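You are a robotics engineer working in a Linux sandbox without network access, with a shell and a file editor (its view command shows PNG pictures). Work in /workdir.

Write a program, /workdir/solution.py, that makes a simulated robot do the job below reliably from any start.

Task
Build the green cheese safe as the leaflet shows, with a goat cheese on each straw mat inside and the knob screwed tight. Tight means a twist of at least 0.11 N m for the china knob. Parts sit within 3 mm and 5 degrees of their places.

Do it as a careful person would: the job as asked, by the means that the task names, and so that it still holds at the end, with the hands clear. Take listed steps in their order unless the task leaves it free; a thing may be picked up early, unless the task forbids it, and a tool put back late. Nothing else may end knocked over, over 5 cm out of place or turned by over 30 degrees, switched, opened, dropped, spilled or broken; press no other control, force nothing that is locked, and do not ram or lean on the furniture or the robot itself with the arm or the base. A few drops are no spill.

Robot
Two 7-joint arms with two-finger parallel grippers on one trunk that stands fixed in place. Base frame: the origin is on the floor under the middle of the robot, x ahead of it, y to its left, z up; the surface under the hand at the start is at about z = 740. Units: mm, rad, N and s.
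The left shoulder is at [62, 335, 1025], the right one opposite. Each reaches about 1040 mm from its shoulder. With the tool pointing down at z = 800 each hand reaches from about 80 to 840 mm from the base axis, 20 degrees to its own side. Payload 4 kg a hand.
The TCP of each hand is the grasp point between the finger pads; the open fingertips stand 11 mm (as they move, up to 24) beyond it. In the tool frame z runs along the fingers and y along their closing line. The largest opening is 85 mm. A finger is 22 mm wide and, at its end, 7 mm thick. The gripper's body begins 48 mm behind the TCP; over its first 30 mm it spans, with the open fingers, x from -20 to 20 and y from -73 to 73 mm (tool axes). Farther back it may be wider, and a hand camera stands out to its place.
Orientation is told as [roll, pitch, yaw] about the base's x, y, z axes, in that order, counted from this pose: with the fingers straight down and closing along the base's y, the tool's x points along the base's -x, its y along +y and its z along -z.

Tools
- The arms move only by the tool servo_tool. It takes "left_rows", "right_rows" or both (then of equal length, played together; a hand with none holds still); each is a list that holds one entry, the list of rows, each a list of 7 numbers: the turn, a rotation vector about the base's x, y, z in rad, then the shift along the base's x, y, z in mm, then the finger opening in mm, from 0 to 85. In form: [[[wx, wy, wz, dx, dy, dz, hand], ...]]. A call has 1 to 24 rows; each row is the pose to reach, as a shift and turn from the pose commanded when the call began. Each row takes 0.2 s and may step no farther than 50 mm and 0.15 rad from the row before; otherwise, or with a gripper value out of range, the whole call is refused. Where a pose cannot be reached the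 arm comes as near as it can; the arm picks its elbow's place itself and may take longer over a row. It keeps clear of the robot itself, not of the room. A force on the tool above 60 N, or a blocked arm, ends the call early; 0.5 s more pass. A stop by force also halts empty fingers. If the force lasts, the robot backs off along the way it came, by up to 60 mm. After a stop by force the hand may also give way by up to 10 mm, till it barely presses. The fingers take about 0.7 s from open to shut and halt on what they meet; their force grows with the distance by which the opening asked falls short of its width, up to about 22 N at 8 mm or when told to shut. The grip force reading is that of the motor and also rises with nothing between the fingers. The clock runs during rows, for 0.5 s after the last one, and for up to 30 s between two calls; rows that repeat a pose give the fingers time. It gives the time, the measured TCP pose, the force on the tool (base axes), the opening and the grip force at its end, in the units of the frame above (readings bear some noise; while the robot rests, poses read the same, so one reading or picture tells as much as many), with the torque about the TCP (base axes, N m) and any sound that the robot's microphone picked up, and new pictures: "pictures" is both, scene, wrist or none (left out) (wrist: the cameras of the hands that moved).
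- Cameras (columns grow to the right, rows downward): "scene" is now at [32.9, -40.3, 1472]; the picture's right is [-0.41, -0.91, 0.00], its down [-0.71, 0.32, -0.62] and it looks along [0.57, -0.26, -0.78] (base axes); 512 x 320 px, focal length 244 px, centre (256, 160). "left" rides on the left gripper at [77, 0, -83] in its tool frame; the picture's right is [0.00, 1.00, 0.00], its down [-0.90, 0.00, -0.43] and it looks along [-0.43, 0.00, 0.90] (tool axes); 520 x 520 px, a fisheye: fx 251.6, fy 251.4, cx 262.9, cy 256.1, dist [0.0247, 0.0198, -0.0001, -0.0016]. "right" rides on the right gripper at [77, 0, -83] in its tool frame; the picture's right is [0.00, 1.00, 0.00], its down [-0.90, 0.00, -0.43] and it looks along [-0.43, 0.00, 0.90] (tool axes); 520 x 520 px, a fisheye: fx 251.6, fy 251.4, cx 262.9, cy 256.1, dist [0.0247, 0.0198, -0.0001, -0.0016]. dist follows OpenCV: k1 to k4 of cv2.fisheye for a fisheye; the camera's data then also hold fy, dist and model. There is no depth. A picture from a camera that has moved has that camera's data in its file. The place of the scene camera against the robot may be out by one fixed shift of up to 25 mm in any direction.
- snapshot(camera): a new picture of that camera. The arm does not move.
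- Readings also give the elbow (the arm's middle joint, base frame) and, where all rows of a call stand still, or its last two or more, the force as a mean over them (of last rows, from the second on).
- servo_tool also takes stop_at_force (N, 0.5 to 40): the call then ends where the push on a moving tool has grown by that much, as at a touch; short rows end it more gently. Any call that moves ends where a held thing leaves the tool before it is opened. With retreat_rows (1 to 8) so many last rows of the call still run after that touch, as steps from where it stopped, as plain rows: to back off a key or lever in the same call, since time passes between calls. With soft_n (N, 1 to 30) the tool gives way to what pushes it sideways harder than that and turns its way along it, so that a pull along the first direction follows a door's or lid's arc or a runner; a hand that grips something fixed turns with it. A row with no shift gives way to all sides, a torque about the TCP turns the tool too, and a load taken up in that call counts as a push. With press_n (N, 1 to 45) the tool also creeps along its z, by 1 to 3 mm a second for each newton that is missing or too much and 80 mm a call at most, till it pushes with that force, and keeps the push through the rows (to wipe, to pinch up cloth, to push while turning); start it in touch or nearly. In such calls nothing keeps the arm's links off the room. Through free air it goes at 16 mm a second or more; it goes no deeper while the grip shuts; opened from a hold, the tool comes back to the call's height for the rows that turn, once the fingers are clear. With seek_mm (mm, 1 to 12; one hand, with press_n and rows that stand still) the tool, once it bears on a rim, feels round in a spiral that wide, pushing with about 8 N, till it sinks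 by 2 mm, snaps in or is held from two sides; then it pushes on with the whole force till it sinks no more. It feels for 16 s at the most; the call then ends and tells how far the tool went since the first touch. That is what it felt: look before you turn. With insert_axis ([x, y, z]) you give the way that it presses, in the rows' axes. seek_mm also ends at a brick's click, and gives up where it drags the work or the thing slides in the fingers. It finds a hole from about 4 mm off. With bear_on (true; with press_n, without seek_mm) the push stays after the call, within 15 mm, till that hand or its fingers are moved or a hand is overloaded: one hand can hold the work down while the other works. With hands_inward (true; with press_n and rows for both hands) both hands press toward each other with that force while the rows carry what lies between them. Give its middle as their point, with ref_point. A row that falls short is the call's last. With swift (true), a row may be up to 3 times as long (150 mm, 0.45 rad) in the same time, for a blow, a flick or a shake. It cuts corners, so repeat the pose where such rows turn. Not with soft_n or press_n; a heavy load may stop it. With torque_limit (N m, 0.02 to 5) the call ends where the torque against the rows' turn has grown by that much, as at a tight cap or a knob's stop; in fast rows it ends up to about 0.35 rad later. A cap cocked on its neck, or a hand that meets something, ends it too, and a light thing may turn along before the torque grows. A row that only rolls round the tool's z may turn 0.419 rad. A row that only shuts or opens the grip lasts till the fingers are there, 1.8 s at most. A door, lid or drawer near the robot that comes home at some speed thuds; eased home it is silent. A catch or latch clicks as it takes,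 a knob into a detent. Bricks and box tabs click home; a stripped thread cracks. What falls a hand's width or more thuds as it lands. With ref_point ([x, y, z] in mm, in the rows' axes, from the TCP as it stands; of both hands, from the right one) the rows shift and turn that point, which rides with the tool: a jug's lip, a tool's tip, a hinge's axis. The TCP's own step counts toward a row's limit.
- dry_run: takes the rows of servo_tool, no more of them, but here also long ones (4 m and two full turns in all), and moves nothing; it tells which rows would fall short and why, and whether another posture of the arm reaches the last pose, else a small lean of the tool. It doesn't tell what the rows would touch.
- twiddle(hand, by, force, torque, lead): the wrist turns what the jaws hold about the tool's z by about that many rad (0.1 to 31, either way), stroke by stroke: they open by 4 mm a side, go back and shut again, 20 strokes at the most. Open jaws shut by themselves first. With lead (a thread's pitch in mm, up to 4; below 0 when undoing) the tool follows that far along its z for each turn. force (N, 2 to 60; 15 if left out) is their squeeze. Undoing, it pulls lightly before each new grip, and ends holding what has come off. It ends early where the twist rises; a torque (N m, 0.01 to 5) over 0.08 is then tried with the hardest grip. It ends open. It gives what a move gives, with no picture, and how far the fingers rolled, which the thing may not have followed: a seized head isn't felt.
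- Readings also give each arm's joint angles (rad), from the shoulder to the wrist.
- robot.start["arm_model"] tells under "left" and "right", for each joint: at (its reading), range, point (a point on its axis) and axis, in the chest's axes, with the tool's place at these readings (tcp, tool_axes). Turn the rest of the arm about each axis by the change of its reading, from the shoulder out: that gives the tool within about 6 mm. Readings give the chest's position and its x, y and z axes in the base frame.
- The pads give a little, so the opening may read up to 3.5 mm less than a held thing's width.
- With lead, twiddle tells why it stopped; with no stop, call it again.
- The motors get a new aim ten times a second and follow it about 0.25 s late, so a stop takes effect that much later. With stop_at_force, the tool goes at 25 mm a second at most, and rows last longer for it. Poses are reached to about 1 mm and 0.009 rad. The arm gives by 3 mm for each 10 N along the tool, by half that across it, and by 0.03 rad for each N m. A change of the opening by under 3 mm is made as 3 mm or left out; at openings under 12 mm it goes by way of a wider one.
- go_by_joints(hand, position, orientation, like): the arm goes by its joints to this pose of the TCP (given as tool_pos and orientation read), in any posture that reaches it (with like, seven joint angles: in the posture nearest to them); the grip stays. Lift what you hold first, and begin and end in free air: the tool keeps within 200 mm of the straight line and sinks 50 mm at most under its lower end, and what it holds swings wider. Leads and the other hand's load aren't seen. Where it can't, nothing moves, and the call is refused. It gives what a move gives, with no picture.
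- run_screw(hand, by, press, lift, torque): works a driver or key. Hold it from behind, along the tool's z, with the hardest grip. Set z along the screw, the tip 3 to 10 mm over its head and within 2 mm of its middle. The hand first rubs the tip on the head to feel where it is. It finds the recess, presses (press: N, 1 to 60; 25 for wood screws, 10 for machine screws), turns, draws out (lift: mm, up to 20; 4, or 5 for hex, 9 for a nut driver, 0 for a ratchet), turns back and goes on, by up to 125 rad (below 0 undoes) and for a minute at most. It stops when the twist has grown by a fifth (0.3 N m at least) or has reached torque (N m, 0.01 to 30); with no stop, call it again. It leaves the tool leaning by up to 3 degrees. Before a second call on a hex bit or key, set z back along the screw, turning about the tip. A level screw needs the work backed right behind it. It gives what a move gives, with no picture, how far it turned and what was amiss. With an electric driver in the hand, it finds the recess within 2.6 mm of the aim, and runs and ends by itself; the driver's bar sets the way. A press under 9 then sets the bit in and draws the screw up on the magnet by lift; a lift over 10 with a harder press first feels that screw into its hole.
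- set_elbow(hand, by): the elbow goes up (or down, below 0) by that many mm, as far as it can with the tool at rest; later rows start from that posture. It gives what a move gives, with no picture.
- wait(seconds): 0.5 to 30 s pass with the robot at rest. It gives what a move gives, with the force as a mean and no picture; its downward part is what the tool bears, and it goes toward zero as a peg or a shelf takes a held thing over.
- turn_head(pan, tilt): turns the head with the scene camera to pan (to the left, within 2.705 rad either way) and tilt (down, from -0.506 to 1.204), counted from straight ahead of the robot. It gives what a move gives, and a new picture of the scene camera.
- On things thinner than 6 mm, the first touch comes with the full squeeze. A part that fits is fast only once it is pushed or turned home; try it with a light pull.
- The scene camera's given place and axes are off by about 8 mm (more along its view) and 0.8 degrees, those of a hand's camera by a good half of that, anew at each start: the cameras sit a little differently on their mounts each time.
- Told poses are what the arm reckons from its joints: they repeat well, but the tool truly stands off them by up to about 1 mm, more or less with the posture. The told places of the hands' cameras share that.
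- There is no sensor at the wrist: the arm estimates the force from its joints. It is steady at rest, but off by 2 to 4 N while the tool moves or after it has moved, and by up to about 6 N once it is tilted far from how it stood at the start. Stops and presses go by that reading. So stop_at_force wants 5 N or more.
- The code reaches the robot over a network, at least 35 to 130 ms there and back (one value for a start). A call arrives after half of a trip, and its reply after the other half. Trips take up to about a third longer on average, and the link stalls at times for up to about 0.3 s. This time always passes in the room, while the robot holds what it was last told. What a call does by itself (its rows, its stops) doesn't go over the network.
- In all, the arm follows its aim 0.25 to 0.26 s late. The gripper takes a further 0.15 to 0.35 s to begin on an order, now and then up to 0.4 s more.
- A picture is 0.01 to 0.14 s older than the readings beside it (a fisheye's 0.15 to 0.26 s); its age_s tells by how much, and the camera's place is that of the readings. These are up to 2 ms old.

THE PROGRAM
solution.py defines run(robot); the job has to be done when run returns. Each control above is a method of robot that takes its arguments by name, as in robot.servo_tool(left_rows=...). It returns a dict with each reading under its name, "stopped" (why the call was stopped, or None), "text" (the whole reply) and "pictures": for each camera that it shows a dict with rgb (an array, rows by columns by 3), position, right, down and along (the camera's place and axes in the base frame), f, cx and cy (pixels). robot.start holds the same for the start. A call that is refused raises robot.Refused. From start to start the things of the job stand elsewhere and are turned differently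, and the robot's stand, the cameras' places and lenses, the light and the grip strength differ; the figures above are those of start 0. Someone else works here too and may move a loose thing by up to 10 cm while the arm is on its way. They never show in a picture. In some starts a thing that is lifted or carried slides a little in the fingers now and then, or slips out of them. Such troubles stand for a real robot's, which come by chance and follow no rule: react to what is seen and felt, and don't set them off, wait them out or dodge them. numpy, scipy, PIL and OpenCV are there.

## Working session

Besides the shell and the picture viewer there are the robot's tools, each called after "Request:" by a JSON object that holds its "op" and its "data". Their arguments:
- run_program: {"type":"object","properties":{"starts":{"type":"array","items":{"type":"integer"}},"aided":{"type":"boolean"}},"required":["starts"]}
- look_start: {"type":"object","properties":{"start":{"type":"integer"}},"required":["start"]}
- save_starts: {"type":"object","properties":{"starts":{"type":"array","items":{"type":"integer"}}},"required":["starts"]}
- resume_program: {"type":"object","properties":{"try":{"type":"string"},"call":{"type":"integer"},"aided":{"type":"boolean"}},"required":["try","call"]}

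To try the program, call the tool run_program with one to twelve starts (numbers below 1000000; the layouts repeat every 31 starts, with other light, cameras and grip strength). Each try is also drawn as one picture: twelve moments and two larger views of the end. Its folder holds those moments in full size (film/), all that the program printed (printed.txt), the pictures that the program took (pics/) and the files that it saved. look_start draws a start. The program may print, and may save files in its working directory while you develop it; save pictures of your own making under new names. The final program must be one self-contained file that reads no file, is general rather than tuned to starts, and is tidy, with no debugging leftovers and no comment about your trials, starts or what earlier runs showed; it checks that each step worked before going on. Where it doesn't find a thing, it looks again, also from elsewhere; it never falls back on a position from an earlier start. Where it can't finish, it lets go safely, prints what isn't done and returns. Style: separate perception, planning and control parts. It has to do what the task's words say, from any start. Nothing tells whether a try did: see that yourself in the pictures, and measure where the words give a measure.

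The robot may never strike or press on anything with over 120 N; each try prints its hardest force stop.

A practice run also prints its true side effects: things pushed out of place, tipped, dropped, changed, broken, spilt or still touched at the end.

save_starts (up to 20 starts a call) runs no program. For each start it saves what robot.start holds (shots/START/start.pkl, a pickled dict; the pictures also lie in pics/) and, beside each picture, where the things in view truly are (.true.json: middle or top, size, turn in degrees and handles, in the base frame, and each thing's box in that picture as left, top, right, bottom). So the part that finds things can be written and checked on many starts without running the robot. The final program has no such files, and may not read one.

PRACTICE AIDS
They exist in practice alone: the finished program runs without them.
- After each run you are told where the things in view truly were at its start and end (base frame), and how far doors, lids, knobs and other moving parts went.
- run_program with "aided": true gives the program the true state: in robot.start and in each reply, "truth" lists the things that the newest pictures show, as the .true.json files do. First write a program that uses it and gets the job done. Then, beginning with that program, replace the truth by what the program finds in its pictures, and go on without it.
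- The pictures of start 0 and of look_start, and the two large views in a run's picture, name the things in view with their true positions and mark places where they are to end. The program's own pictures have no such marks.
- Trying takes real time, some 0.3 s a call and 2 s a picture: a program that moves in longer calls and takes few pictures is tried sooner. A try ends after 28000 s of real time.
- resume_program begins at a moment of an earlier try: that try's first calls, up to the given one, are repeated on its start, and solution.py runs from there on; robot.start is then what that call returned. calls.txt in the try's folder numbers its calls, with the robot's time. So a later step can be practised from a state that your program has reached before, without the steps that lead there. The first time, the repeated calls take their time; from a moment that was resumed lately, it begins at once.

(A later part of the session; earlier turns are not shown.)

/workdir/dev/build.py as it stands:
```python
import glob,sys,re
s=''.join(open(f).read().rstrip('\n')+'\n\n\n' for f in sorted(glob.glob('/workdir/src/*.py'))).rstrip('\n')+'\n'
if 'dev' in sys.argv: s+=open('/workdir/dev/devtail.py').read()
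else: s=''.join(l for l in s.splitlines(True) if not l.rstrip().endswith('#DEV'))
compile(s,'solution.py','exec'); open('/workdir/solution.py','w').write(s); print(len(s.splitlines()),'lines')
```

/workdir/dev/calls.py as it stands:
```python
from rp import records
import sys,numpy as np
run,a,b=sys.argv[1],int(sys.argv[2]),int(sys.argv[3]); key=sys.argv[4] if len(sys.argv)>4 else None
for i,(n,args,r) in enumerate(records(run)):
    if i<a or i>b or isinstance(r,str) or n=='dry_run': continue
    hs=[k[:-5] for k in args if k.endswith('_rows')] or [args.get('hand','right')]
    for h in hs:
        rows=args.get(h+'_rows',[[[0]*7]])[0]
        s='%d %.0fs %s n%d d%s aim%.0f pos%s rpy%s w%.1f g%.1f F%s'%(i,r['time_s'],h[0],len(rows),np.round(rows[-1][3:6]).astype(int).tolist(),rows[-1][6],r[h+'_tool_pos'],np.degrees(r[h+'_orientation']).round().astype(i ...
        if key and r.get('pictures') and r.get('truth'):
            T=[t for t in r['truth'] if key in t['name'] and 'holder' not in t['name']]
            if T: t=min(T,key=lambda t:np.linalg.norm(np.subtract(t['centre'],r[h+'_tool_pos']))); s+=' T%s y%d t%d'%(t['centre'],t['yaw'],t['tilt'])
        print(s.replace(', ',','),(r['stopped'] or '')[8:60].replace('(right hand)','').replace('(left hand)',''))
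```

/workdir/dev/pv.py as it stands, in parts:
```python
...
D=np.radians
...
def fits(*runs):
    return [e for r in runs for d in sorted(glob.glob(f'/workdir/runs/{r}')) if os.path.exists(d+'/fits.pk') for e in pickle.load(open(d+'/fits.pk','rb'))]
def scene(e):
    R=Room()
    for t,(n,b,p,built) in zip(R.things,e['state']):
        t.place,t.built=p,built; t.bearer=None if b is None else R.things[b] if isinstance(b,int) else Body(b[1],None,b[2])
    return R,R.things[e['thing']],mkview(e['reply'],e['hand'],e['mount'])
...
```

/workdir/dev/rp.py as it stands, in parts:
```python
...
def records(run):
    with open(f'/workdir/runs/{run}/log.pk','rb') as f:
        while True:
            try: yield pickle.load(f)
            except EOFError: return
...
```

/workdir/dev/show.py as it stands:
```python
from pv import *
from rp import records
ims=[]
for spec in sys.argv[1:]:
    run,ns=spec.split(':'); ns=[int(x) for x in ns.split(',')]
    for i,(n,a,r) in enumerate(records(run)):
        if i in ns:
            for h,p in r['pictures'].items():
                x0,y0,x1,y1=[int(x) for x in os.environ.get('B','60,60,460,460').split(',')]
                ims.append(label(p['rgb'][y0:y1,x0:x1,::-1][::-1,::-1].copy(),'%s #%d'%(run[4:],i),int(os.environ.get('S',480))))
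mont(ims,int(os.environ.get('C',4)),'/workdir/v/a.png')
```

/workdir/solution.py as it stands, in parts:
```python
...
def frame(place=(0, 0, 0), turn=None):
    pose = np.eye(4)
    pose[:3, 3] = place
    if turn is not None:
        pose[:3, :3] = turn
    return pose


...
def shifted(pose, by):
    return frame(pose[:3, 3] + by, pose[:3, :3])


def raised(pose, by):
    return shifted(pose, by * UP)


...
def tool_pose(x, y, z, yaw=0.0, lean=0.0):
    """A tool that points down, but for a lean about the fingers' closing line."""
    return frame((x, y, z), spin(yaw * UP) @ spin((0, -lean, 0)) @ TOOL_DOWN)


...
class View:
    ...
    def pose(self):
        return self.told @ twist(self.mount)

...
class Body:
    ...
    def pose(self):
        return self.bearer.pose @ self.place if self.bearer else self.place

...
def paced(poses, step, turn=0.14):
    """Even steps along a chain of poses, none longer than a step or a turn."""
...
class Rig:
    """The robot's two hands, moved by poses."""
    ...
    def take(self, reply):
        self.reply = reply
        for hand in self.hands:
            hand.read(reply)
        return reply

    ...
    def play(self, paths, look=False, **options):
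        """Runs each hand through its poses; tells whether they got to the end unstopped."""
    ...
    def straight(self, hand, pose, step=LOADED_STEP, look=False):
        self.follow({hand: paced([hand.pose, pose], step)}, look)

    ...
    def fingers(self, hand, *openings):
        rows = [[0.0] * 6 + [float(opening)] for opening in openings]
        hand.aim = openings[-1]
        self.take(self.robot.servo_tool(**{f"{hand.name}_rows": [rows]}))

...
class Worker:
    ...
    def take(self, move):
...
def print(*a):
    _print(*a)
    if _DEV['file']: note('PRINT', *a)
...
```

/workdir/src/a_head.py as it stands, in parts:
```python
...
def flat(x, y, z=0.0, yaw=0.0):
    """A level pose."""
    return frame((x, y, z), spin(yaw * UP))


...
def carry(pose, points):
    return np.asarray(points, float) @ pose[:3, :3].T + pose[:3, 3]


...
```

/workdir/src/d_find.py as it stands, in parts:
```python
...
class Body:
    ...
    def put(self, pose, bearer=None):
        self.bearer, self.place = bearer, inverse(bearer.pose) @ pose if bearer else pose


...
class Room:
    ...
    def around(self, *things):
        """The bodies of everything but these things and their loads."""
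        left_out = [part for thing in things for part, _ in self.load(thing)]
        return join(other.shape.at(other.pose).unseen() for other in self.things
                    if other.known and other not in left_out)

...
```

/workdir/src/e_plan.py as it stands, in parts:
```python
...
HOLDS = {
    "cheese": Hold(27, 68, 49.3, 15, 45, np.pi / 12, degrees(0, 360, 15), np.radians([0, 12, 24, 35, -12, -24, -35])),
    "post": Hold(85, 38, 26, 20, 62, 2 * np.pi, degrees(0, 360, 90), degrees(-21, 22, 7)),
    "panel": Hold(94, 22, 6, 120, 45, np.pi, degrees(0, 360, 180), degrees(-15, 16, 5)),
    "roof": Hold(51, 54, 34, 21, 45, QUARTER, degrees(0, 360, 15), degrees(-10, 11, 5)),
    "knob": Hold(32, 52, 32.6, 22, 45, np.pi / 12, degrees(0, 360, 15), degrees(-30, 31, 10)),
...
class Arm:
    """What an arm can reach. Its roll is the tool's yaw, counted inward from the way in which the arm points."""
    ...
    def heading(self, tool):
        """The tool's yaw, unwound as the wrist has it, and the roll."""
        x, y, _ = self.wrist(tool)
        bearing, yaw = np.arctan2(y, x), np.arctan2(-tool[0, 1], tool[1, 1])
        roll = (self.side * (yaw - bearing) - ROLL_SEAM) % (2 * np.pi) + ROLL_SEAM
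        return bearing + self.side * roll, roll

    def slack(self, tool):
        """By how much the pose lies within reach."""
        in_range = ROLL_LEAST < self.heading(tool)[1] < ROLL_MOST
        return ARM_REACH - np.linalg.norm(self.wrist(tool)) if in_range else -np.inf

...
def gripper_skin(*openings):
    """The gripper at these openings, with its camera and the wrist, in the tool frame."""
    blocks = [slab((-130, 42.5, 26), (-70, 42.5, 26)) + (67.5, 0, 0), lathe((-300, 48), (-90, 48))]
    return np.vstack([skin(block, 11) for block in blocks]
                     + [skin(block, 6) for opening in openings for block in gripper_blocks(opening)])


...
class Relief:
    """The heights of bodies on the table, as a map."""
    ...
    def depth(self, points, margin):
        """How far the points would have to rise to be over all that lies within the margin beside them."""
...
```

View /workdir/v/a.png

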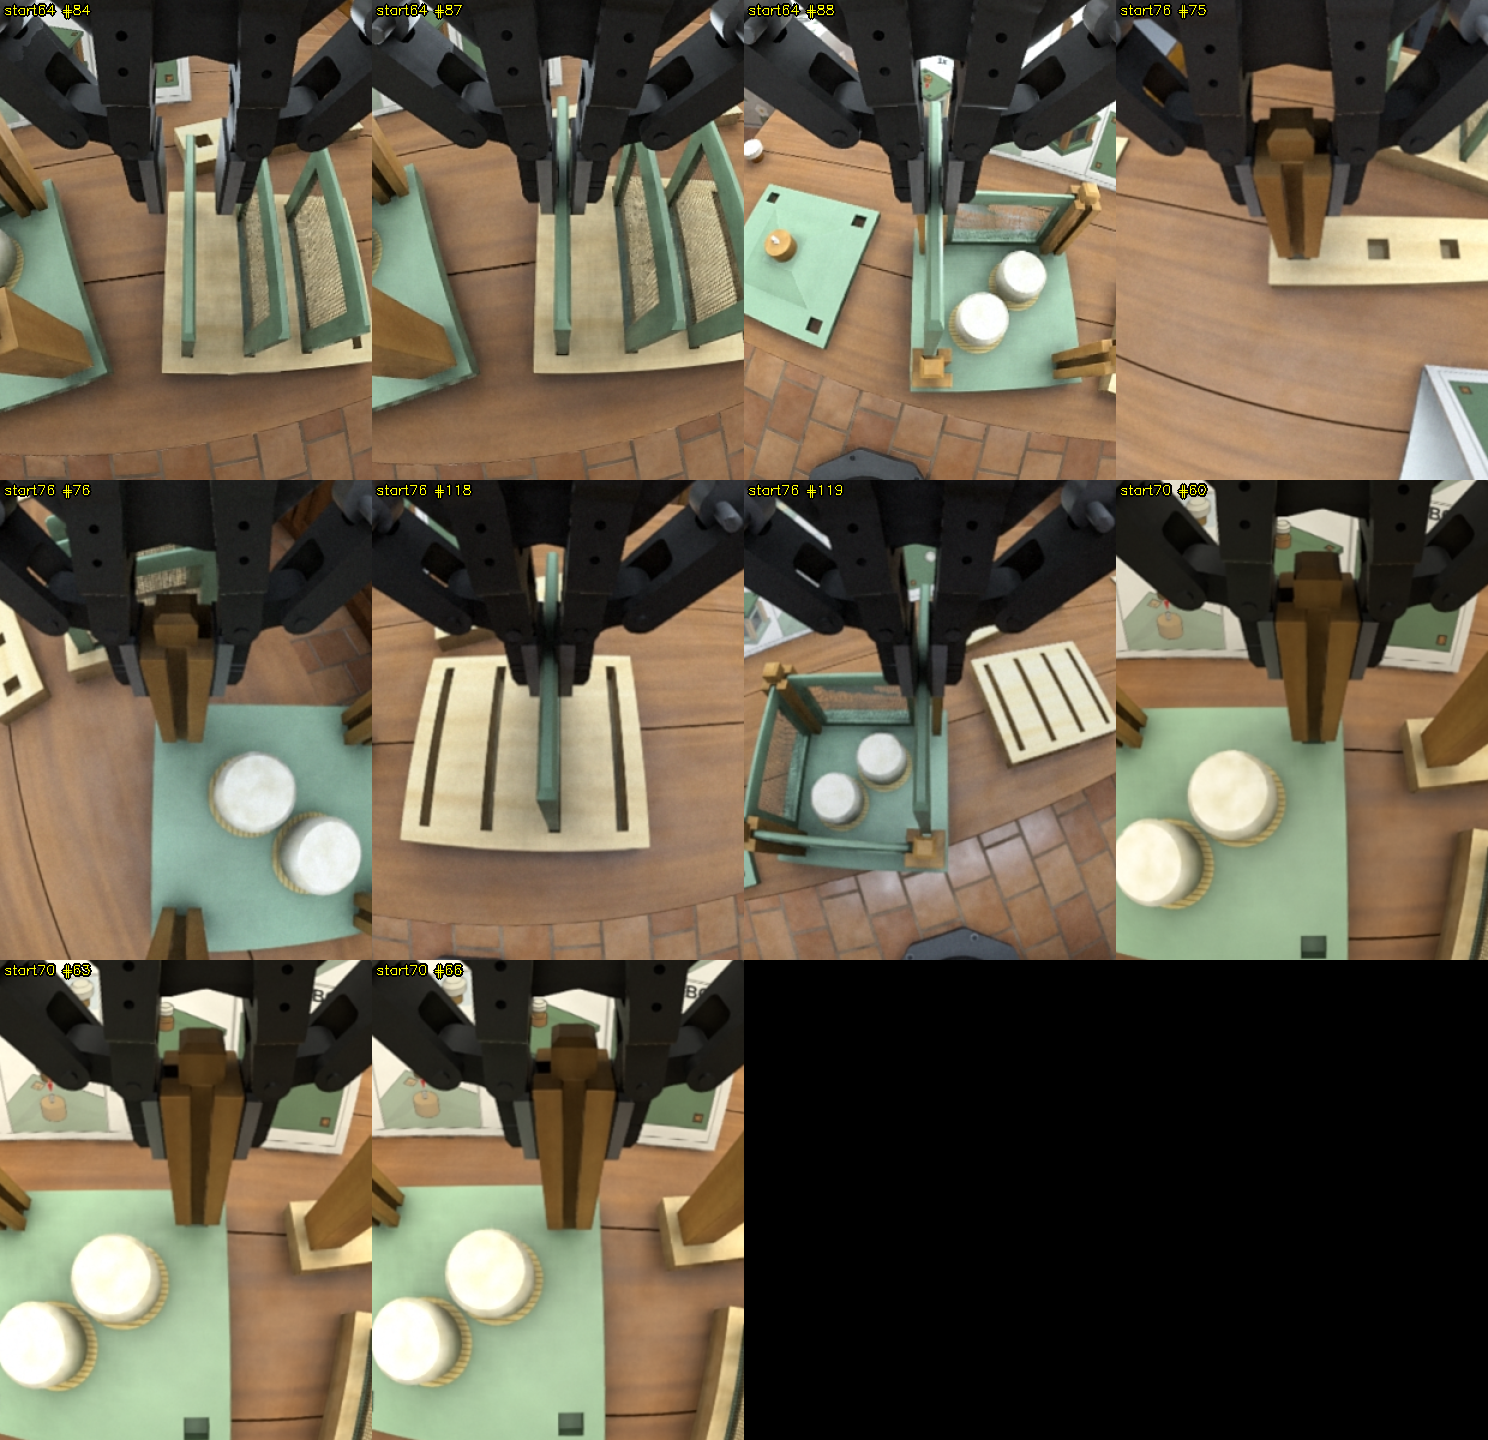

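```bash
cd /workdir; for s in 62 67 82 95; do echo == $s; sed -n '/move roof/,$p' runs/011_start$s/notes.txt | grep -E "sight|line up|lowered|update floor|search|survey|check|PRINT" | cut -c1-200 | head -$([ $s = 95 ] && echo 32 || echo 8); done; echo; grep -E "dry|relay|search|survey" runs/011_start101/notes.txt | cut -c1-260; grep -B8 -A3 "PRINT" runs/011_start70/notes.txt | head -24 | cut -c1-150;  grep -B3 -m1 "PRINT" runs/011_start95/notes.txt | cut -c1-150; cd dev; B=0,0,520,520 python3 show.py 011_start62:111,112 011_start67:118 011_start82:122 011_start95:162,163,166,103
```

```text
== 62
107 270s sight roof 0.97 148 [-1.20 -1.56 0.17 -0.001 0.001 -0.001] [0.10 0.099 0.17 0.002 0.002 0.001]
111 280s sight floor 0.66 13 [-2.31 -0.66 -0.033 -0.000 0.000 0.013] [1.59 1.50 0.69 0.002 0.002 0.021]
112 282s line up roof [0.56 0.28 21.4] [0.005 -0.005 -0.002] <roof 564,-163,918 err -1.2,-0.1,-0.1 y-0 t0>
113 284s lowered [0.62 -0.49 0.001] [0.000 0.40 2.30]
115 288s sight floor 0.81 157 [1.77 0.39 -0.29 -0.000 0.000 -0.007] [0.25 0.23 0.19 0.002 0.002 0.002]
115 288s check roof True 0.060 <roof 565,-163,896 err -0.7,-0.0,0.5 y0 t0>
117 292s sight knob 0.77 26 [-1.59 -1.23 -0.061] [0.33 0.23 0.46]
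121 303s sight floor 0.88 134 [-0.23 -0.095 -0.26 -0.000 0.000 0.000] [0.26 0.23 0.21 0.002 0.002 0.002]
== 67
114 282s sight roof 0.97 135 [0.24 0.56 -0.22 0.000 0.000 0.001] [0.11 0.11 0.18 0.002 0.002 0.002]
118 292s sight floor 0.000 0 [0.78 -2.65 0.000 -0.000 -0.000 -0.020] [9.73 6.27 0.70 0.002 0.002 0.081]
118 292s PRINT Looking again: the floor is not where it was
122 305s update floor [0.56 520 [-0.41 0.54 0.002]]
122 305s survey [] <floor 508,49,754 err -2.2,2.4,0.0 y0 t0> <rack 511,-196,752 err -0.6,1.9,0.0 y0 t0> <holder 663,-180,750 err -0.5,2.2,0.0 y0 t0> <leaflet 830,-2,872 err 1.7,2.5,-1.0 y1 t0> <knob 6
124 312s sight floor 0.000 0 [-0.63 1.95 0.000 0.000 0.000 0.015] [9.69 6.35 0.70 0.002 0.002 0.082]
124 312s PRINT Looking again: the floor is not where it was
128 323s update floor [0.55 523 [0.21 -0.32 0.001]]
== 82
118 282s sight roof 0.97 137 [0.063 0.27 0.18 -0.000 -0.000 0.000] [0.11 0.10 0.18 0.002 0.002 0.002]
122 293s sight floor 0.000 0 [-1.34 -2.10 -0.018 -0.000 -0.000 -0.022] [3.17 6.16 0.69 0.002 0.002 0.074]
122 293s PRINT Looking again: the floor is not where it was
127 306s update floor [0.58 952 [-0.30 -0.24 -0.001]]
127 306s search holder [[0.49 208 734.0 -311.0]]
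130 315s update floor [0.57 1649 [0.19 0.076 -0.000]]
130 315s search holder [[0.51 436 734.0 -311.0]]
133 322s update floor [0.57 1653 [0.018 0.098 -0.000]]
== 95
136 328s sight roof 0.96 141 [-0.45 -1.58 -1.52 0.000 -0.001 0.001] [0.11 0.10 0.17 0.002 0.002 0.002]
139 335s PRINT Looking again: the roof slipped out of the hand
142 344s update floor [0.59 1472 [0.86 0.21 -0.005]]
142 344s search roof [[0.89 703 608.0 143.0] [0.27 460 604.0 7.00] [0.080 503 849.0 336.0]]
142 344s search holder [[0.49 272 758.0 -401.0] [0.48 249 814.0 448.0] [0.48 245 814.0 462.0] [0.44 229 814.0 495.0] [0.45 217 814.0 535.0]]
145 353s update floor [0.57 2618 [0.14 -0.049 0.000]]
145 353s search holder [[0.51 567 759.0 -401.0] [0.25 500 813.0 494.0] [0.25 431 814.0 567.0] [0.27 458 814.0 534.0]]
148 362s update floor [0.57 2629 [0.000 -0.10 0.000]]
148 362s search holder [[0.52 568 759.0 -401.0] [0.24 433 814.0 564.0] [0.25 474 813.0 520.0]]
148 362s survey [] <roof 608,143,768 err 0.6,1.1,0.5 y-0 t0> <floor 611,-108,754 err 0.8,0.4,0.0 y-1 t0> <rack 600,-342,752 err 0.1,0.6,0.0 y0 t0> <holder 759,-401,750 err -0.1,0.7,0.0 y0 t0> <leaflet
151 370s sight roof 0.96 140 [-0.57 -1.39 -1.30 -0.000 -0.000 0.001] [0.11 0.10 0.17 0.002 0.002 0.002]
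154 376s PRINT Looking again: the right hand has no free way
159 391s update floor [0.61 532 [0.35 1.20 0.002]]
159 391s survey [] <floor 611,-106,754 err 1.2,1.6,0.0 y-0 t0> <rack 604,-352,752 err 4.0,-8.9,0.0 y-6 t0> <holder 761,-402,750 err 2.2,0.3,0.0 y-0 t0> <leaflet 933,-109,872> <knob 744,291,757 err 1.3
162 400s sight floor 0.71 20 [-5.43 -3.12 -0.025 -0.000 0.000 0.023] [1.75 1.66 0.69 0.002 0.002 0.023]
163 403s line up roof [-0.21 -0.068 21.4] [-0.003 0.001 -0.007] <roof 606,-110,918 err -0.4,-0.6,-0.1 y0 t0>
165 406s lowered [1.10 0.15 8.20] [0.30 -1.40 -0.50]
166 408s line up roof [-0.56 3.17 19.7] [0.080 0.039 0.002] <roof 605,-109,916 err 0.4,-1.0,-2.0 y-0 t5>
167 409s line up roof [0.007 0.12 20.3] [-0.006 0.005 0.002] <roof 606,-109,917 err 0.8,-0.3,-2.2 y-0 t0>
169 413s lowered [1.91 0.19 8.08] [1.40 -0.60 1.30]
170 414s line up roof [-2.31 -0.48 19.2] [-0.013 0.014 0.007] <roof 604,-110,916 err 1.0,-1.3,-1.3 y0 t4>
172 417s lowered [0.88 -0.038 12.5] [-1.20 -0.40 -1.00]
173 419s PRINT Looking again: the roof does not go in
173 419s PRINT Not done: the roof does not go in

5 14s search rack [[0.80 1253 513.0 -259.0] [0.60 1138 506.0 -300.0] [0.51 1338 521.0 -218.0] [0.30 1258 545.0 -265.0] [0.34 1208 490.0 -255.0]]
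5 14s search holder [[0.66 1338 666.0 -259.0] [0.48 1394 659.0 -202.0] [0.51 1167 673.0 -317.0] [0.34 1356 653.0 -144.0] [0.40 1067 679.0 -375.0]]
5 14s search leaflet [[0.73 694 740.0 2.00] [0.56 576 740.0 -68.0] [0.55 660 740.0 28.0] [0.53 674 740.0 -29.0] [0.51 673 740.0 52.0]]
5 14s search cheese [[0.81 222 690.0 159.0] [0.83 157 783.0 264.0] [0.23 68 871.0 -691.0] [0.23 81 724.0 -644.0] [0.19 169 706.0 300.0]]
5 14s search cheese [[0.81 222 690.0 159.0] [0.23 68 871.0 -691.0] [0.23 81 724.0 -644.0] [0.19 169 706.0 300.0] [0.090 94 549.0 -662.0]]
5 14s search knob [[0.82 148 712.0 306.0] [0.040 42 875.0 678.0] [0.42 60 877.0 -682.0] [0.38 66 739.0 -684.0] [0.22 148 439.0 -549.0]]
5 14s survey [] <roof 535,224,768 err 0.3,1.8,0.5 y0 t0> <floor 588,-17,754 err -0.0,0.4,0.0 y-0 t0> <rack 513,-259,752 err 0.4,1.0,0.0 y-0 t0> <holder 666,-259,750 err 0.2,0.6,0.0 y-0 t0> <leaflet 836,1,872 err 2.0,1.4,-1.0 y-0 t0> <cheese 783,264,756 err 0.5
7 26s dry left 11 ok
17 46s dry left 15 ok
23 71s search cheese [[0.90 105 840.0 266.0] [0.19 68 873.0 -685.0] [0.25 82 725.0 -644.0] [0.11 83 549.0 -656.0] [0.30 68 680.0 -535.0]]
23 71s survey [] <roof 535,224,768 err 0.3,1.8,0.5 y0 t0> <floor 588,-17,754 err 0.4,0.5,0.0 y-0 t0> <rack 514,-259,752 err 1.0,1.2,0.0 y-0 t0> <holder 667,-259,750 err 0.7,0.6,0.0 y-0 t0> <leaflet 836,1,872 err 2.5,1.3,-1.0 y-0 t0> <cheese 840,266,756 err 0.5
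23 71s relay None
26 80s survey [] <roof 535,224,768 err 0.3,1.9,0.5 y0 t0> <floor 588,-16,754 err 0.2,0.6,0.0 y-0 t0> <rack 514,-259,752 err 0.5,1.1,0.0 y-0 t0> <holder 666,-259,750 err 0.2,0.8,0.0 y-0 t0> <leaflet 836,1,872 err 2.2,1.4,-1.0 y-0 t0> <cheese 840,266,756 err 0.5
26 80s relay None
5 14s grooves -1.57 21.1
5 14s survey [] <roof 535,222,768 err -0.1,-0.5,0.5 y0 t0> <floor 587,-18,754 err -0.8,-0.6,0.0 y-0 t0> <rack 513,-259,752 err -0.4,1.0,0.0 y-0 t0> <h
7 25s dry left 11 ok
7 25s move cheese left 1.12 0.000 [610.5 -38.1 768.0]
9 31s sight cheese 0.93 30 [1.04 0.001 0.15] [0.28 0.22 0.40]
9 31s grasp cheese <cheese 690,156,756 err -0.1,-0.6,0.0 t0>
11 37s pinch 48.2 56.0 1.80
11 37s gripped 56.0 1.80
12 38s PRINT Looking again: the fingers did not shut on the cheese
15 46s update roof [0.91 700 [-0.10 0.21 0.000]]
15 46s update floor [0.72 762 [0.31 0.23 0.001]]
15 46s update rack [0.74 787 [0.28 -0.024 -0.001]]
--
65 160s stopped stopped in row 4 (right hand): the force on the tool changed by as much as was asked; the commanded pose now lies on the row's line, a
65 160s lowered [-0.51 -1.20 12.9] [-1.70 -0.90 1.80]
66 162s held post 0.79 33 [1.63 0.56 1.04 -0.001 0.079 0.000] gain 6.65 <post 658,-80,837 err 0.6,0.4,-0.6 y1 t6>
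66 162s sight floor 0.78 212 [0.44 -0.22 0.28 -0.001 -0.001 0.000] [0.10 0.12 0.16 0.002 0.001 0.001]
66 162s line up post [0.63 2.37 19.0] [0.000 0.009 0.001] <post 658,-80,837 err 0.6,0.4,-0.6 y1 t6>
67 164s stopped stopped in row 7 (right hand): the force on the tool changed by as much as was asked; the commanded pose now lies on the row's line, a
68 165s stopped stopped in row 3 (right hand): the force on the tool changed by as much as was asked; the commanded pose now lies on the row's line, a
68 165s lowered [-0.015 -0.91 12.0] [0.000 -1.80 1.40]
69 166s PRINT Looking again: the post does not go in
73 178s update roof [0.97 488 [0.058 0.040 0.000]]
73 178s update floor [0.70 643 [0.43 -0.90 -0.001]]
104 249s sight floor 0.64 318 [-0.084 0.11 -0.60 0.001 0.000 -0.001] [0.14 0.15 0.16 0.001 0.001 0.001]
104 249s settle panel 0.51 30 [0.12 -0.49 0.012 0.000] [0.97 0.27 0.50 0.003]
104 249s check panel False 0.000 <panel 627,-174,818 err 0.4,1.3,0.5 y-0 t0>
104 249s PRINT Looking again: the panel does not show in its place
```

View /workdir/v/a.png

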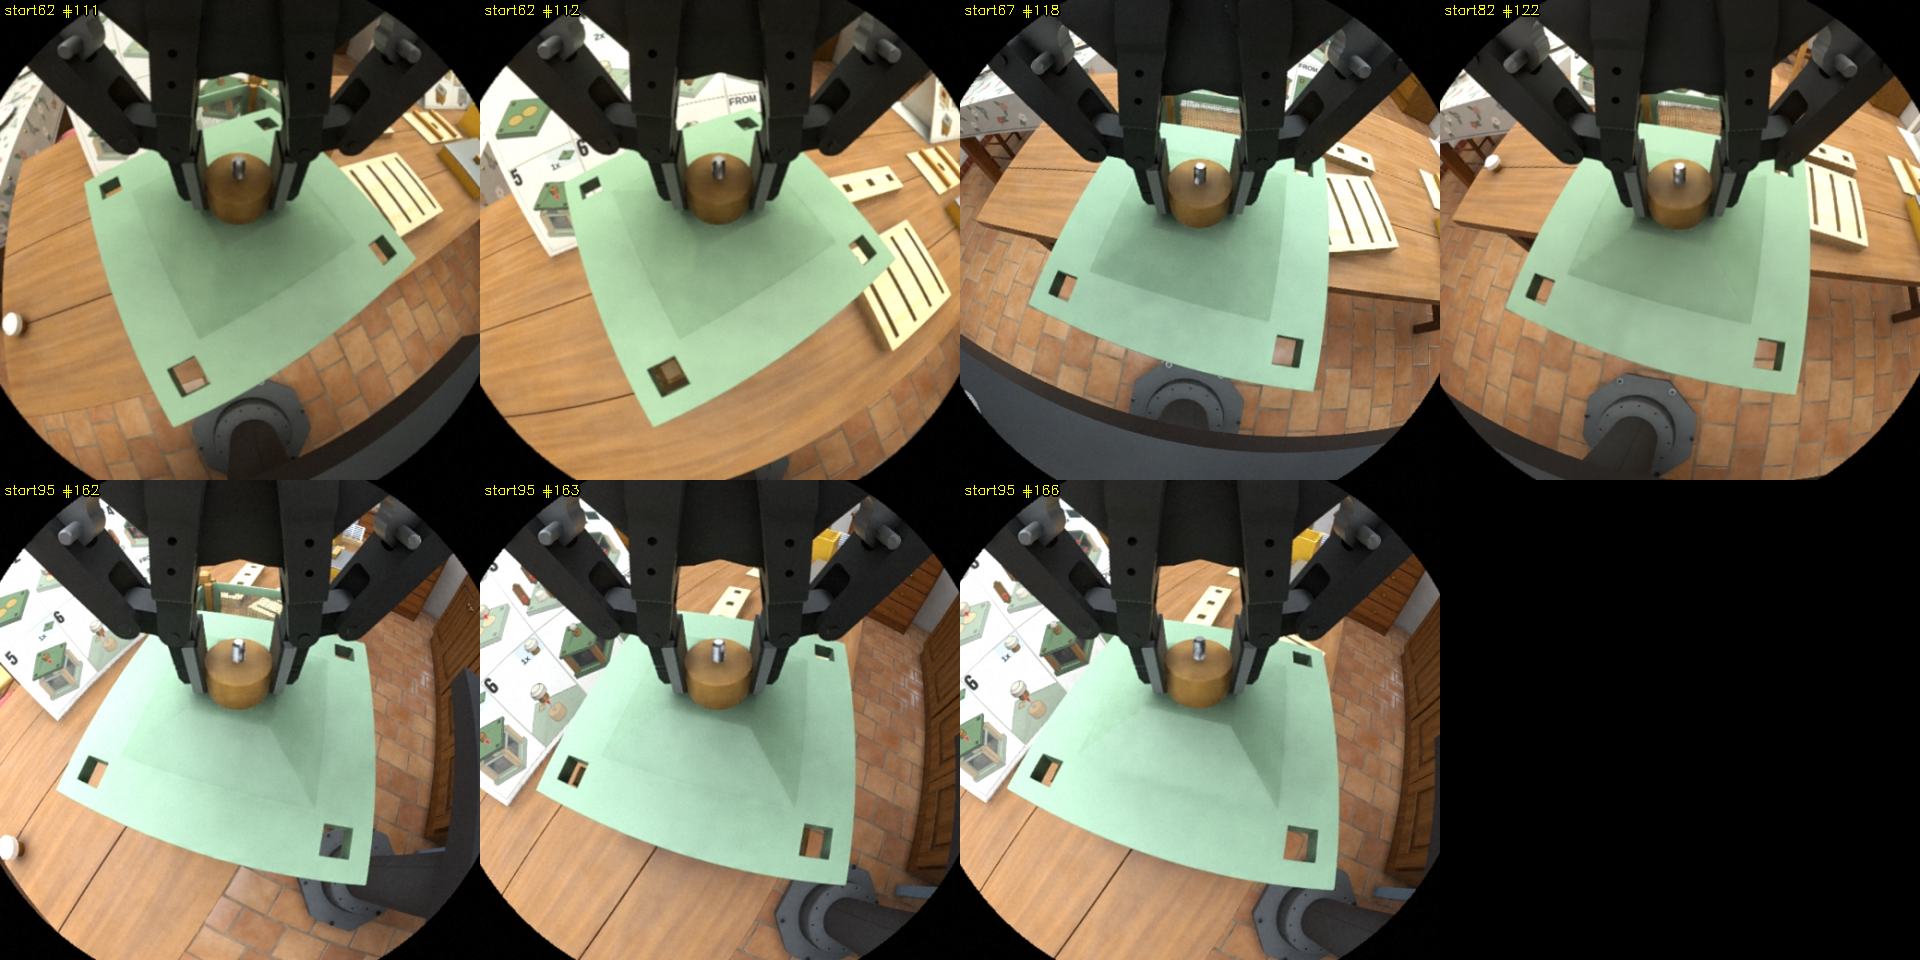

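```bash
cd /workdir; grep -E "calibrate" runs/011_start70/notes.txt | cut -c1-150; cat > dev/x1.py <<'E'


def run(robot):
    rig = Rig(robot); hand = rig.hands[1]; hand.aim = 0
    base = tool_pose(660.0, -80.3, 853.0, np.radians(4))
    def truth():
        T = [t for t in rig.reply.get('truth', []) if t['name'] == 'grooved post']
        t = min(T, key=lambda t: np.linalg.norm(np.subtract(t['centre'], hand.pose[:3, 3])))
        f = [t for t in rig.reply['truth'] if t['name'] == 'cheese safe floor'][0]
        return t['centre'], t['tilt'], f['centre'][:2], f['yaw']
    def st(tag, t0):
        r = rig.reply
        print('  ', tag, np.round(hand.pose[:3, 3] - base[:3, 3], 1), r['right_contact_force'], 'dt %.1f' % (r['time_s'] - t0), (r['stopped'] or '')[:150])
    def seek(force, mm):
        t0 = rig.reply['time_s']
        rig.take(robot.servo_tool(right_rows=[[[0.0] * 7] * 3], press_n=force, seek_mm=mm, insert_axis=[0, 0, -1]))
        st('seek', t0)
    def slow(step, force, to=-2):
        t0 = rig.reply['time_s']
        goal = frame((*aim[:2, 3], 853 + to), aim[:3, :3])
        rig.play({hand: paced([hand.pose, goal], step)}, stop_at_force=force); st('slow', t0)
    first = True
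    for method, offsets in (('slow', [(0, 0), (1.5, 0), (0, 1.5), (-1.5, 0), (0, -1.5), (2.5, 0), (0, 2.5)]),
                            ('seek', [(1.5, 0), (0, -1.5), (3, 0), (0, 3), (-3, 0), (-2.5, -2.5), (4.5, 0)])):
        for dx, dy in offsets:
            print(method, dx, dy)
            aim = shifted(base, (dx, dy, 0))
            rig.straight(hand, raised(aim, 17), 5); rig.straight(hand, raised(aim, 17), 5); st('at', rig.reply['time_s'])
            slow(1.2, 12) if method == 'slow' else seek(14, 5)
            if first and method == 'seek':
                print([l for l in rig.reply['text'].split('\n') if not l.startswith(('left', 'right', 'chest', 'head', 'truth'))][:8]); first = False
            rig.straight(hand, hand.pose, look=True); print('     ', truth())
            for k in range(2):
                if hand.pose[2, 3] - 853 > 4:
                    rig.straight(hand, raised(hand.pose, 5), 5); rig.straight(hand, raised(base, 17), 5); seek(14, 5 + 3 * k)
                    rig.straight(hand, hand.pose, look=True); print('     ', truth())
            if hand.pose[2, 3] - 853 > 4: return
            rig.fingers(hand, 38); rig.straight(hand, base, 5); rig.fingers(hand, 0)
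            rig.straight(hand, raised(base, 18), 5)
E
python3 dev/build.py; cat dev/x1.py >> solution.py
```

```text
5 14s calibrate 10 [3.17 -3.43 2.11 -0.007 0.000 -0.004] [0.23 0.34 0.17] 0.96
5 14s calibrate 8 [4.60 -1.83 -0.026 0.012 0.006 0.004] [0.24 0.40 0.27] 0.94
1541 lines
```

Request:
{"op": "resume_program", "data": {"try": "runs/011_start70", "call": 60, "aided": true}}

```text
start 70: the program ran to its end; ended at 454 s after 136 calls; force stops 0; side effects: cs post3 is still touched; picture: runs/012_start70/film.png
truly, at the start (base frame, mm): cheese safe floor middle [588.0, -17.0, 754.0], turned -86.0 degrees; grooved post middle [655.0, -173.0, 810.0], turned -83.0 degrees; gauze panel middle [524.0, -198.0, 794.0], turned -10.0 degrees; grooved post middle [662.0, -231.0, 810.0], turned -83.0 degrees; gauze panel middle [517.0, -239.0, 794.0], turned -10.0 degrees; grooved post middle [669.0, -288.0, 810.0], turned 7.0 degrees; gauze panel middle [509.0, -280.0, 794.0], turned -10.0 degrees; grooved post middle [676.0, -346.0, 810.0], turned 7.0 degrees; gauze panel middle [502.0, -322.0, 794.0], turned -10.0 degrees; goat cheese middle [690.0, 157.0, 756.0], turned -164.0 degrees; goat cheese middle [783.0, 262.0, 756.0], turned -1.0 degrees; cheese safe roof middle [535.0, 222.0, 768.0], turned 75.0 degrees; china knob middle [713.0, 305.0, 757.0], turned -161.0 degrees; panel holder middle [513.0, -260.0, 752.0], turned -100.0 degrees; post holder middle [666.0, -260.0, 750.0], turned -83.0 degrees; hive roof middle [498.0, -635.0, 768.0], turned -90.0 degrees
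truly, at the end (base frame, mm): cheese safe floor middle [585.0, -13.0, 754.0], turned -85.0 degrees; grooved post middle [655.0, -173.0, 810.0], turned -83.0 degrees; gauze panel middle [524.0, -198.0, 794.0], turned -10.0 degrees; grooved post middle [646.0, 61.0, 818.0], turned -175.0 degrees; gauze panel middle [517.0, -239.0, 794.0], turned -10.0 degrees; grooved post middle [669.0, -288.0, 810.0], turned 7.0 degrees; gauze panel middle [509.0, -280.0, 794.0], turned -10.0 degrees; grooved post middle [657.0, -77.0, 841.0], turned 94.0 degrees; gauze panel middle [502.0, -322.0, 794.0], turned -10.0 degrees; goat cheese middle [607.0, -33.0, 784.0], turned -158.0 degrees; goat cheese middle [565.0, 6.0, 784.0], turned -115.0 degrees; cheese safe roof middle [535.0, 222.0, 768.0], turned 75.0 degrees; china knob middle [713.0, 305.0, 757.0], turned -161.0 degrees; cheese safe leaflet middle [834.0, 0.0, 873.0], turned -90.0 degrees; post holder middle [666.0, -260.0, 750.0], turned -83.0 degrees; panel holder middle [513.0, -260.0, 752.0], turned -100.0 degrees
d by as much as was asked; the commanded pose now lies on the row's line, as far along as 
      ([661.0, -78.0, 832.0], 0, [588.0, -19.0], -87.0)
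   seek [-1.2 -3.5 -8.4] [-1.8, -1.4, 0.7] dt 6.4 stopped in row 3 (right hand): it sank and bears again, or is held from two sides; the commanded pose is now the measured one
      ([660.0, -84.0, 818.0], 0, [589.0, -19.0], -87.0)
seek 1.5 0
   at [ 2.2  0.  17.4] [-2.2, -0.9, 0.6] dt 0.0 
   seek [ 2.1 -1.1 -1.4] [-4.2, -1.2, 1.0] dt 3.0 stopped in row 3 (right hand): it sank and bears again, or is held from two sides; the commanded pose is now the measured one
['time_s: 313.9', 'the right tool went since the first touch: [0.7, -0.6, -11.9]', 'stopped in row 3 (right hand): it sank and bears again, or is held from two sides; the commanded pose is now the measured one']
      ([661.0, -82.0, 818.0], 0, [588.0, -18.0], -87.0)
seek 0 -1.5
   at [-0.5 -0.4 16.8] [-1.4, -1.3, -1.6] dt 0.0 
   seek [-2.8  0.5 -2. ] [-4.8, -9.4, 8.6] dt 18.2 
      ([658.0, -82.0, 819.0], 2, [587.0, -19.0], -87.0)
seek 3 0
   at [ 2.3 -0.4 17.1] [-1.3, -1.9, 0.5] dt 0.0 
   seek [ 2.5  5.2 -5. ] [-2.5, -1.0, -1.6] dt 8.0 stopped in row 3 (right hand): it sank and bears again, or is held from two sides; the commanded pose is now the measured one
      ([661.0, -76.0, 818.0], 1, [586.0, -14.0], -85.0)
seek 0 3
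   at [ 0.   3.  16.5] [-2.3, -3.8, 0.0] dt 0.0 
   seek [ 0.3 -0.1 -0.4] [-1.7, -1.4, 1.1] dt 5.9 stopped in row 3 (right hand): it sank and bears again, or is held from two sides; the commanded pose is now the measured one
      ([659.0, -81.0, 818.0], 1, [586.0, -17.0], -87.0)
seek -3 0
   at [-2.7  0.  15.8] [-1.1, -1.4, 0.8] dt 0.0 
   seek [-0.6  0.2 -0.3] [-0.2, -1.8, 1.8] dt 3.0 stopped in row 3 (right hand): it sank and bears again, or is held from two sides; the commanded pose is now the measured one
      ([657.0, -81.0, 818.0], 0, [586.0, -17.0], -87.0)
seek -2.5 -2.5
   at [-3.3 -2.1 16. ] [-0.2, -1.2, -0.6] dt 0.0 
   seek [ 2.8 -0.7 -1.3] [-1.3, -1.5, 1.7] dt 15.2 stopped in row 3 (right hand): it sank and bears again, or is held from two sides; the commanded pose is now the measured one
      ([659.0, -82.0, 819.0], 2, [586.0, -17.0], -87.0)
seek 4.5 0
   at [ 4.5  0.6 17.4] [-2.9, -2.7, -1.2] dt 0.0 
   seek [ 8.3  6.3 11.3] [-3.1, 1.1, 7.0] dt 17.4 
      ([666.0, -75.0, 832.0], 1, [586.0, -17.0], -87.0)
   seek [-4.1 -2.8 -3.8] [-1.1, -10.1, 7.7] dt 18.5 
      ([653.0, -85.0, 819.0], 2, [585.0, -21.0], -88.0)
```

```bash
cd /workdir; sed -E 's/stopped in row [0-9]+ \(right hand\): //; s/; the commanded.*//; s/the force on the tool changed by as much as was asked/FORCE/; s/it sank and bears again, or is held from two sides/SANK/' runs/012_start70/printed.txt | head -64
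```

```text
slow 0 0
   at [ 0.  -0.7 17.5] [-0.3, -1.5, -0.2] dt 0.0 
   slow [-0.5  0.1  0. ] [-1.5, -1.1, 5.8] dt 4.0 
      ([660.0, -81.0, 818.0], 0, [588.0, -17.0], -86.0)
slow 1.5 0
   at [ 1.1 -0.5 16.7] [0.6, -2.0, 2.1] dt 0.0 
   slow [ 0.7 -0.2 -0.4] [-2.7, -2.2, 4.2] dt 3.8 
      ([661.0, -81.0, 818.0], 1, [588.0, -17.0], -86.0)
slow 0 1.5
   at [-0.3  1.6 17. ] [-1.0, -0.7, -1.4] dt 0.0 
   slow [ 0.   1.  11.7] [-0.7, -2.8, 2.4] dt 2.8 FORCE
      ([660.0, -80.0, 830.0], 1, [588.0, -17.0], -86.0)
   seek [-4.3 -0.6 -1.3] [3.9, -9.6, 9.7] dt 18.1 
      ([656.0, -82.0, 819.0], 4, [589.0, -19.0], -87.0)
slow -1.5 0
   at [-2.3 -0.2 16.2] [-1.6, -0.3, 2.5] dt 0.0 
   slow [-1.1  0.   7.3] [-2.8, -1.1, 3.1] dt 3.9 FORCE
      ([664.0, -80.0, 832.0], 2, [588.0, -13.0], -85.0)
   seek [-5.2  5.5 -8.8] [-0.2, -2.2, 0.1] dt 18.1 SANK
      ([659.0, -75.0, 818.0], 2, [588.0, -13.0], -85.0)
slow 0 -1.5
   at [ 0.  -1.9 17.6] [-1.3, -1.4, 1.2] dt 0.0 
   slow [ 0.1 -0.3 12.7] [0.7, -1.8, 2.0] dt 3.2 FORCE
      ([662.0, -81.0, 830.0], 1, [588.0, -16.0], -86.0)
   seek [-0.6  0.7  0. ] [-3.2, -1.1, 1.7] dt 3.4 SANK
      ([661.0, -80.0, 818.0], 1, [588.0, -16.0], -86.0)
slow 2.5 0
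   at [ 2.8 -0.8 16.8] [-2.5, -1.9, 0.4] dt 0.0 
   slow [ 2.2 -0.2 14. ] [-2.6, -1.2, 2.4] dt 2.7 FORCE
      ([664.0, -81.0, 832.0], 0, [588.0, -16.0], -86.0)
   seek [-2.  -4.5 -2.1] [-3.0, -0.3, 10.1] dt 18.2 
      ([659.0, -85.0, 818.0], 0, [588.0, -20.0], -88.0)
slow 0 2.5
   at [ 0.   2.1 17.7] [-1.1, -0.7, -0.4] dt 0.0 
   slow [0.  2.5 6.3] [-2.3, -0.1, 2.3] dt 4.2 FORCE
      ([661.0, -78.0, 832.0], 0, [588.0, -19.0], -87.0)
   seek [-1.2 -3.5 -8.4] [-1.8, -1.4, 0.7] dt 6.4 SANK
      ([660.0, -84.0, 818.0], 0, [589.0, -19.0], -87.0)
seek 1.5 0
   at [ 2.2  0.  17.4] [-2.2, -0.9, 0.6] dt 0.0 
   seek [ 2.1 -1.1 -1.4] [-4.2, -1.2, 1.0] dt 3.0 SANK
['time_s: 313.9', 'the right tool went since the first touch: [0.7, -0.6, -11.9]', 'SANK
      ([661.0, -82.0, 818.0], 0, [588.0, -18.0], -87.0)
seek 0 -1.5
   at [-0.5 -0.4 16.8] [-1.4, -1.3, -1.6] dt 0.0 
   seek [-2.8  0.5 -2. ] [-4.8, -9.4, 8.6] dt 18.2 
      ([658.0, -82.0, 819.0], 2, [587.0, -19.0], -87.0)
seek 3 0
   at [ 2.3 -0.4 17.1] [-1.3, -1.9, 0.5] dt 0.0 
   seek [ 2.5  5.2 -5. ] [-2.5, -1.0, -1.6] dt 8.0 SANK
      ([661.0, -76.0, 818.0], 1, [586.0, -14.0], -85.0)
seek 0 3
   at [ 0.   3.  16.5] [-2.3, -3.8, 0.0] dt 0.0 
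   seek [ 0.3 -0.1 -0.4] [-1.7, -1.4, 1.1] dt 5.9 SANK
      ([659.0, -81.0, 818.0], 1, [586.0, -17.0], -87.0)
seek -3 0
   at [-2.7  0.  15.8] [-1.1, -1.4, 0.8] dt 0.0 
   seek [-0.6  0.2 -0.3] [-0.2, -1.8, 1.8] dt 3.0 SANK
      ([657.0, -81.0, 818.0], 0, [586.0, -17.0], -87.0)
seek -2.5 -2.5
   at [-3.3 -2.1 16. ] [-0.2, -1.2, -0.6] dt 0.0 
   seek [ 2.8 -0.7 -1.3] [-1.3, -1.5, 1.7] dt 15.2 SANK
      ([659.0, -82.0, 819.0], 2, [586.0, -17.0], -87.0)
seek 4.5 0
```

```bash
cd /workdir/dev; python3 calls.py 011_start70 9 13 goat; python3 - <<'E'
from rp import records
for i,(n,a,r) in enumerate(records('011_start70')):
    if i==11: print(a, [l for l in r['text'].split('\n') if not l.startswith(('right', 'chest', 'head', 'truth','left_'))])
E
grep -h pinch ../runs/011*/notes.txt | cut -d' ' -f4- | tr '\n' ';'; echo; cat plansim.py; python3 rp.py 011_start101; cat > t22.py <<'E'
from pv import *
e=fits('011_start101')[-1]; R,t,v=scene(e)
t.put(flat(840,266,740)); rel=Relief(R.around(t)); arm=Arm(1); hold=HOLDS['cheese']; body=gripper_skin(hold.opening,hold.width)
for lean in (12,24,35,45):
  for yaw in range(-45,61,15):
    tool=t.pose@tool_pose(0,0,hold.height,D(yaw),D(lean)); p=carry(tool,body)
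    print(lean,yaw,'slack %.0f roll %.2f'%(arm.slack(raised(tool,45)),arm.heading(tool)[1]),[round(rel.depth(p,m)) for m in (2,6,12)],end=' | ')
  print()
E
python3 t22.py
```

```text
9 31s l n1 d[1,0,0] aim68 pos[689.1,156.6,812.2] rpy[0,0,30] w68.5 g0.0 F[-2.8,0.7,1.6] T[690.0,157.0,756.0] y-164 t0 
10 34s l n11 d[1,0,-45] aim68 pos[690.7,156.4,767.0] rpy[1,0,30] w68.5 g0.0 F[-1.6,-0.9,1.1] 
11 37s l n6 d[0,0,0] aim48 pos[690.7,156.4,767.2] rpy[1,0,30] w56.0 g1.8 F[-1.5,-0.9,1.1] in row 6 : the held thing left the tool; 
12 38s l n1 d[0,0,0] aim68 pos[690.6,156.4,767.2] rpy[1,0,30] w68.8 g0.0 F[-1.6,-0.9,0.9] 
13 42s l n14 d[-191,174,243] aim85 pos[499.8,329.8,1009.9] rpy[0,0,9] w85.1 g0.2 F[-0.4,0.0,-0.9] T[690.0,156.0,756.0] y-164 t0 
13 42s r n14 d[80,110,-30] aim85 pos[499.8,-329.9,1010.0] rpy[0,0,-9] w85.1 g0.1 F[-1.5,-0.9,0.6] T[690.0,156.0,756.0] y-164 t0 
{'left_rows': [[[0.0, 0.0, 0.0, 0.0, 0.0, 0.0, 54.599999999999994], [0.0, 0.0, 0.0, 0.0, 0.0, 0.0, 51.4], [0.0, 0.0, 0.0, 0.0, 0.0, 0.0, 48.199999999999996], [0.0, 0.0, 0.0, 0.0, 0.0, 0.0, 48.199999999999996], [0.0, 0.0, 0.0, 0.0, 0.0, 0.0, 48.199999999999996], [0.0, 0.0, 0.0, 0.0, 0.0, 0.0, 48.199999999999996]]]} ['time_s: 37.1', "left joints allow a turn about the tool's z of: [1.047, -5.76]", 'stopped in row 6 (left hand): the held thing left the tool; the commanded pose is now the measured one']
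48.2 49.6 3.30;48.2 49.1 3.30;48.2 49.6 3.00;48.2 49.1 1.20;48.2 49.7 2.40;48.2 49.2 2.00;48.2 49.5 2.20;48.2 56.0 1.80;48.2 49.6 1.50;48.2 49.6 1.90;48.2 49.6 2.00;48.2 49.2 3.60;48.2 49.2 2.90;48.2 49.2 3.60;48.2 49.2 3.50;48.2 49.0 2.00;48.2 49.0 0.20;47.7 49.8 3.60;
from pv import *
import pv,time
def room_of(s):
    G=things(s); R=Room()
    R.floor.put(tp(G['cheese safe floor'][0])); R.roof.put(tp(G['cheese safe roof'][0])); R.knob.put(tp(G['china knob'][0]))
    for c,t in zip(R.cheeses,G['goat cheese']): c.put(tp(t))
    for th,n in((R.holder,'grooved post'),(R.rack,'gauze panel')):
        P=np.array(sorted([t['centre'][:2] for t in G[n]],key=lambda p:p[1])); d=P[-1]-P[0]; th.put(flat(*P.mean(0),740,np.arctan2(d[1],d[0])-QUARTER))
    for p in R.posts[2:]: p.place=p.place@turned(-QUARTER)
    L=G['cheese safe leaflet']; F=R.floor.pose
    R.leaflet.put(flat(L[0]['centre'][0]-96,L[0]['centre'][1],740) if L else flat(max(F[0,3]+150,max([c.pose[0,3]+35 for c in R.cheeses+[R.knob] if c.pose[1,3]<F[1,3]+240],default=0),R.holder.pose[0,3]+45),F[1,3],740))
    R.front=min(c[:,0].min() for _,c in R.around().solids); return R
class FakeRig:
    def __init__(s,robot): s.hands=[Hand('left',1),Hand('right',-1)]; s.robot=s; s.Refused=KeyError; s.rows=0
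    def can_follow(s,h,l): return True
    def follow(s,paths,look=False):
        s.rows+=max(map(len,paths.values()))
        for h,p in paths.items(): h.place=p[-1]
class FakeWorker(Worker):
    def get_ready(s):
        for h in s.hands: h.place=h.station(*TURNED_VIEWS[-1])
    def survey(s): pass
    def grasp(s,hand,thing,grip):
        hold=HOLDS[thing.name]; s.stand_by([o for o in s.hands if o is not hand]); s.travel({hand:raised(thing.pose@grip,hold.rise)},hold.opening); hand.place=thing.pose@grip; hand.aim=hold.width
    def look_at(s,*a): pass
    def line_up(s,hand,bearer,place): return bearer.pose@place if bearer else place
    def lower(s,hand,goal): hand.place=goal@inverse(hand.thing.place); return 0
    def check(s,h,t,p): t.built=True
    def screw(s,h): s.let_go(h,s.room.roof,KNOB_PLACE); return True
FakeRig.straight=lambda s,h,p,*a,**k:setattr(h,'place',p)
FakeRig.feel=lambda s,h,p,*a,**k:setattr(h,'place',p[-1])
FakeRig.fingers=lambda s,h,*o:setattr(h,'aim',o[-1])
pv.Rig=FakeRig; pv.Worker=FakeWorker
for s in map(int,sys.argv[1:]) if sys.argv[1:] else range(31):
    R=room_of(s); pv.Room=lambda:R; out=[]; t0=time.time()
    def nt(k,*a):
        if k=='move': out.append('%s%s%.0f/%.0f'%(a[0][:2],a[1][0].upper(),a[3],a[2]))
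        if k=='pull': out.append('PULL%.0f(%.0f)'%(np.linalg.norm(a[0]),a[1]))
        if k=='relay': out.append('RELAY%s'%(None if a[0] is None else a[0][:2].round()))
    pv.note=nt; pv.print=lambda m:out.append('!'+m[14:60]+'!'); pv.SPARE_TRIES=2
    j=pv.Job(None)
    try: j.build(); j.wind_up()
    except Exception as e: out.append('FAIL '+repr(e))
    print(s,'%.0fs'%(time.time()-t0),'rows',j.worker.rig.rows,' '.join(out),flush=True)
011_start101 7
12 -45 slack -inf roll 5.53 [112, 135, 167] | 12 -30 slack -inf roll -0.47 [178, 191, 252] | 12 -15 slack -inf roll -0.19 [214, 215, 248] | 12 0 slack 4 roll 0.10 [215, 217, 246] | 12 15 slack 0 roll 0.38 [220, 223, 238] | 12 30 slack -8 roll 0.66 [206, 216, 223] | 12 45 slack -20 roll 0.94 [165, 174, 200] | 12 60 slack -34 roll 1.21 [178, 180, 183] | 
24 -45 slack -inf roll 5.47 [-3, 105, 137] | 24 -30 slack -inf roll -0.51 [150, 171, 249] | 24 -15 slack -inf roll -0.21 [204, 212, 246] | 24 0 slack 68 roll 0.11 [216, 218, 247] | 24 15 slack 59 roll 0.42 [224, 226, 241] | 24 30 slack 42 roll 0.72 [222, 222, 228] | 24 45 slack 17 roll 1.01 [197, 207, 218] | 24 60 slack -13 roll 1.29 [187, 191, 203] | 
35 -45 slack -inf roll 5.41 [-3, -3, 93] | 35 -30 slack -inf roll -0.56 [127, 144, 245] | 35 -15 slack -inf roll -0.22 [183, 200, 246] | 35 0 slack 121 roll 0.11 [214, 218, 247] | 35 15 slack 108 roll 0.45 [228, 236, 243] | 35 30 slack 82 roll 0.77 [227, 231, 232] | 35 45 slack 45 roll 1.08 [214, 221, 227] | 35 60 slack 2 roll 1.36 [200, 211, 217] | 
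45 -45 slack -inf roll 5.36 [1, 1, 224] | 45 -30 slack -inf roll -0.59 [35, 116, 242] | 45 -15 slack -inf roll -0.24 [167, 184, 245] | 45 0 slack 164 roll 0.12 [212, 216, 247] | 45 15 slack 147 roll 0.48 [226, 238, 244] | 45 30 slack 112 roll 0.82 [233, 236, 236] | 45 45 slack 65 roll 1.13 [223, 230, 233] | 45 60 slack 10 roll 1.42 [219, 222, 230] | 
```

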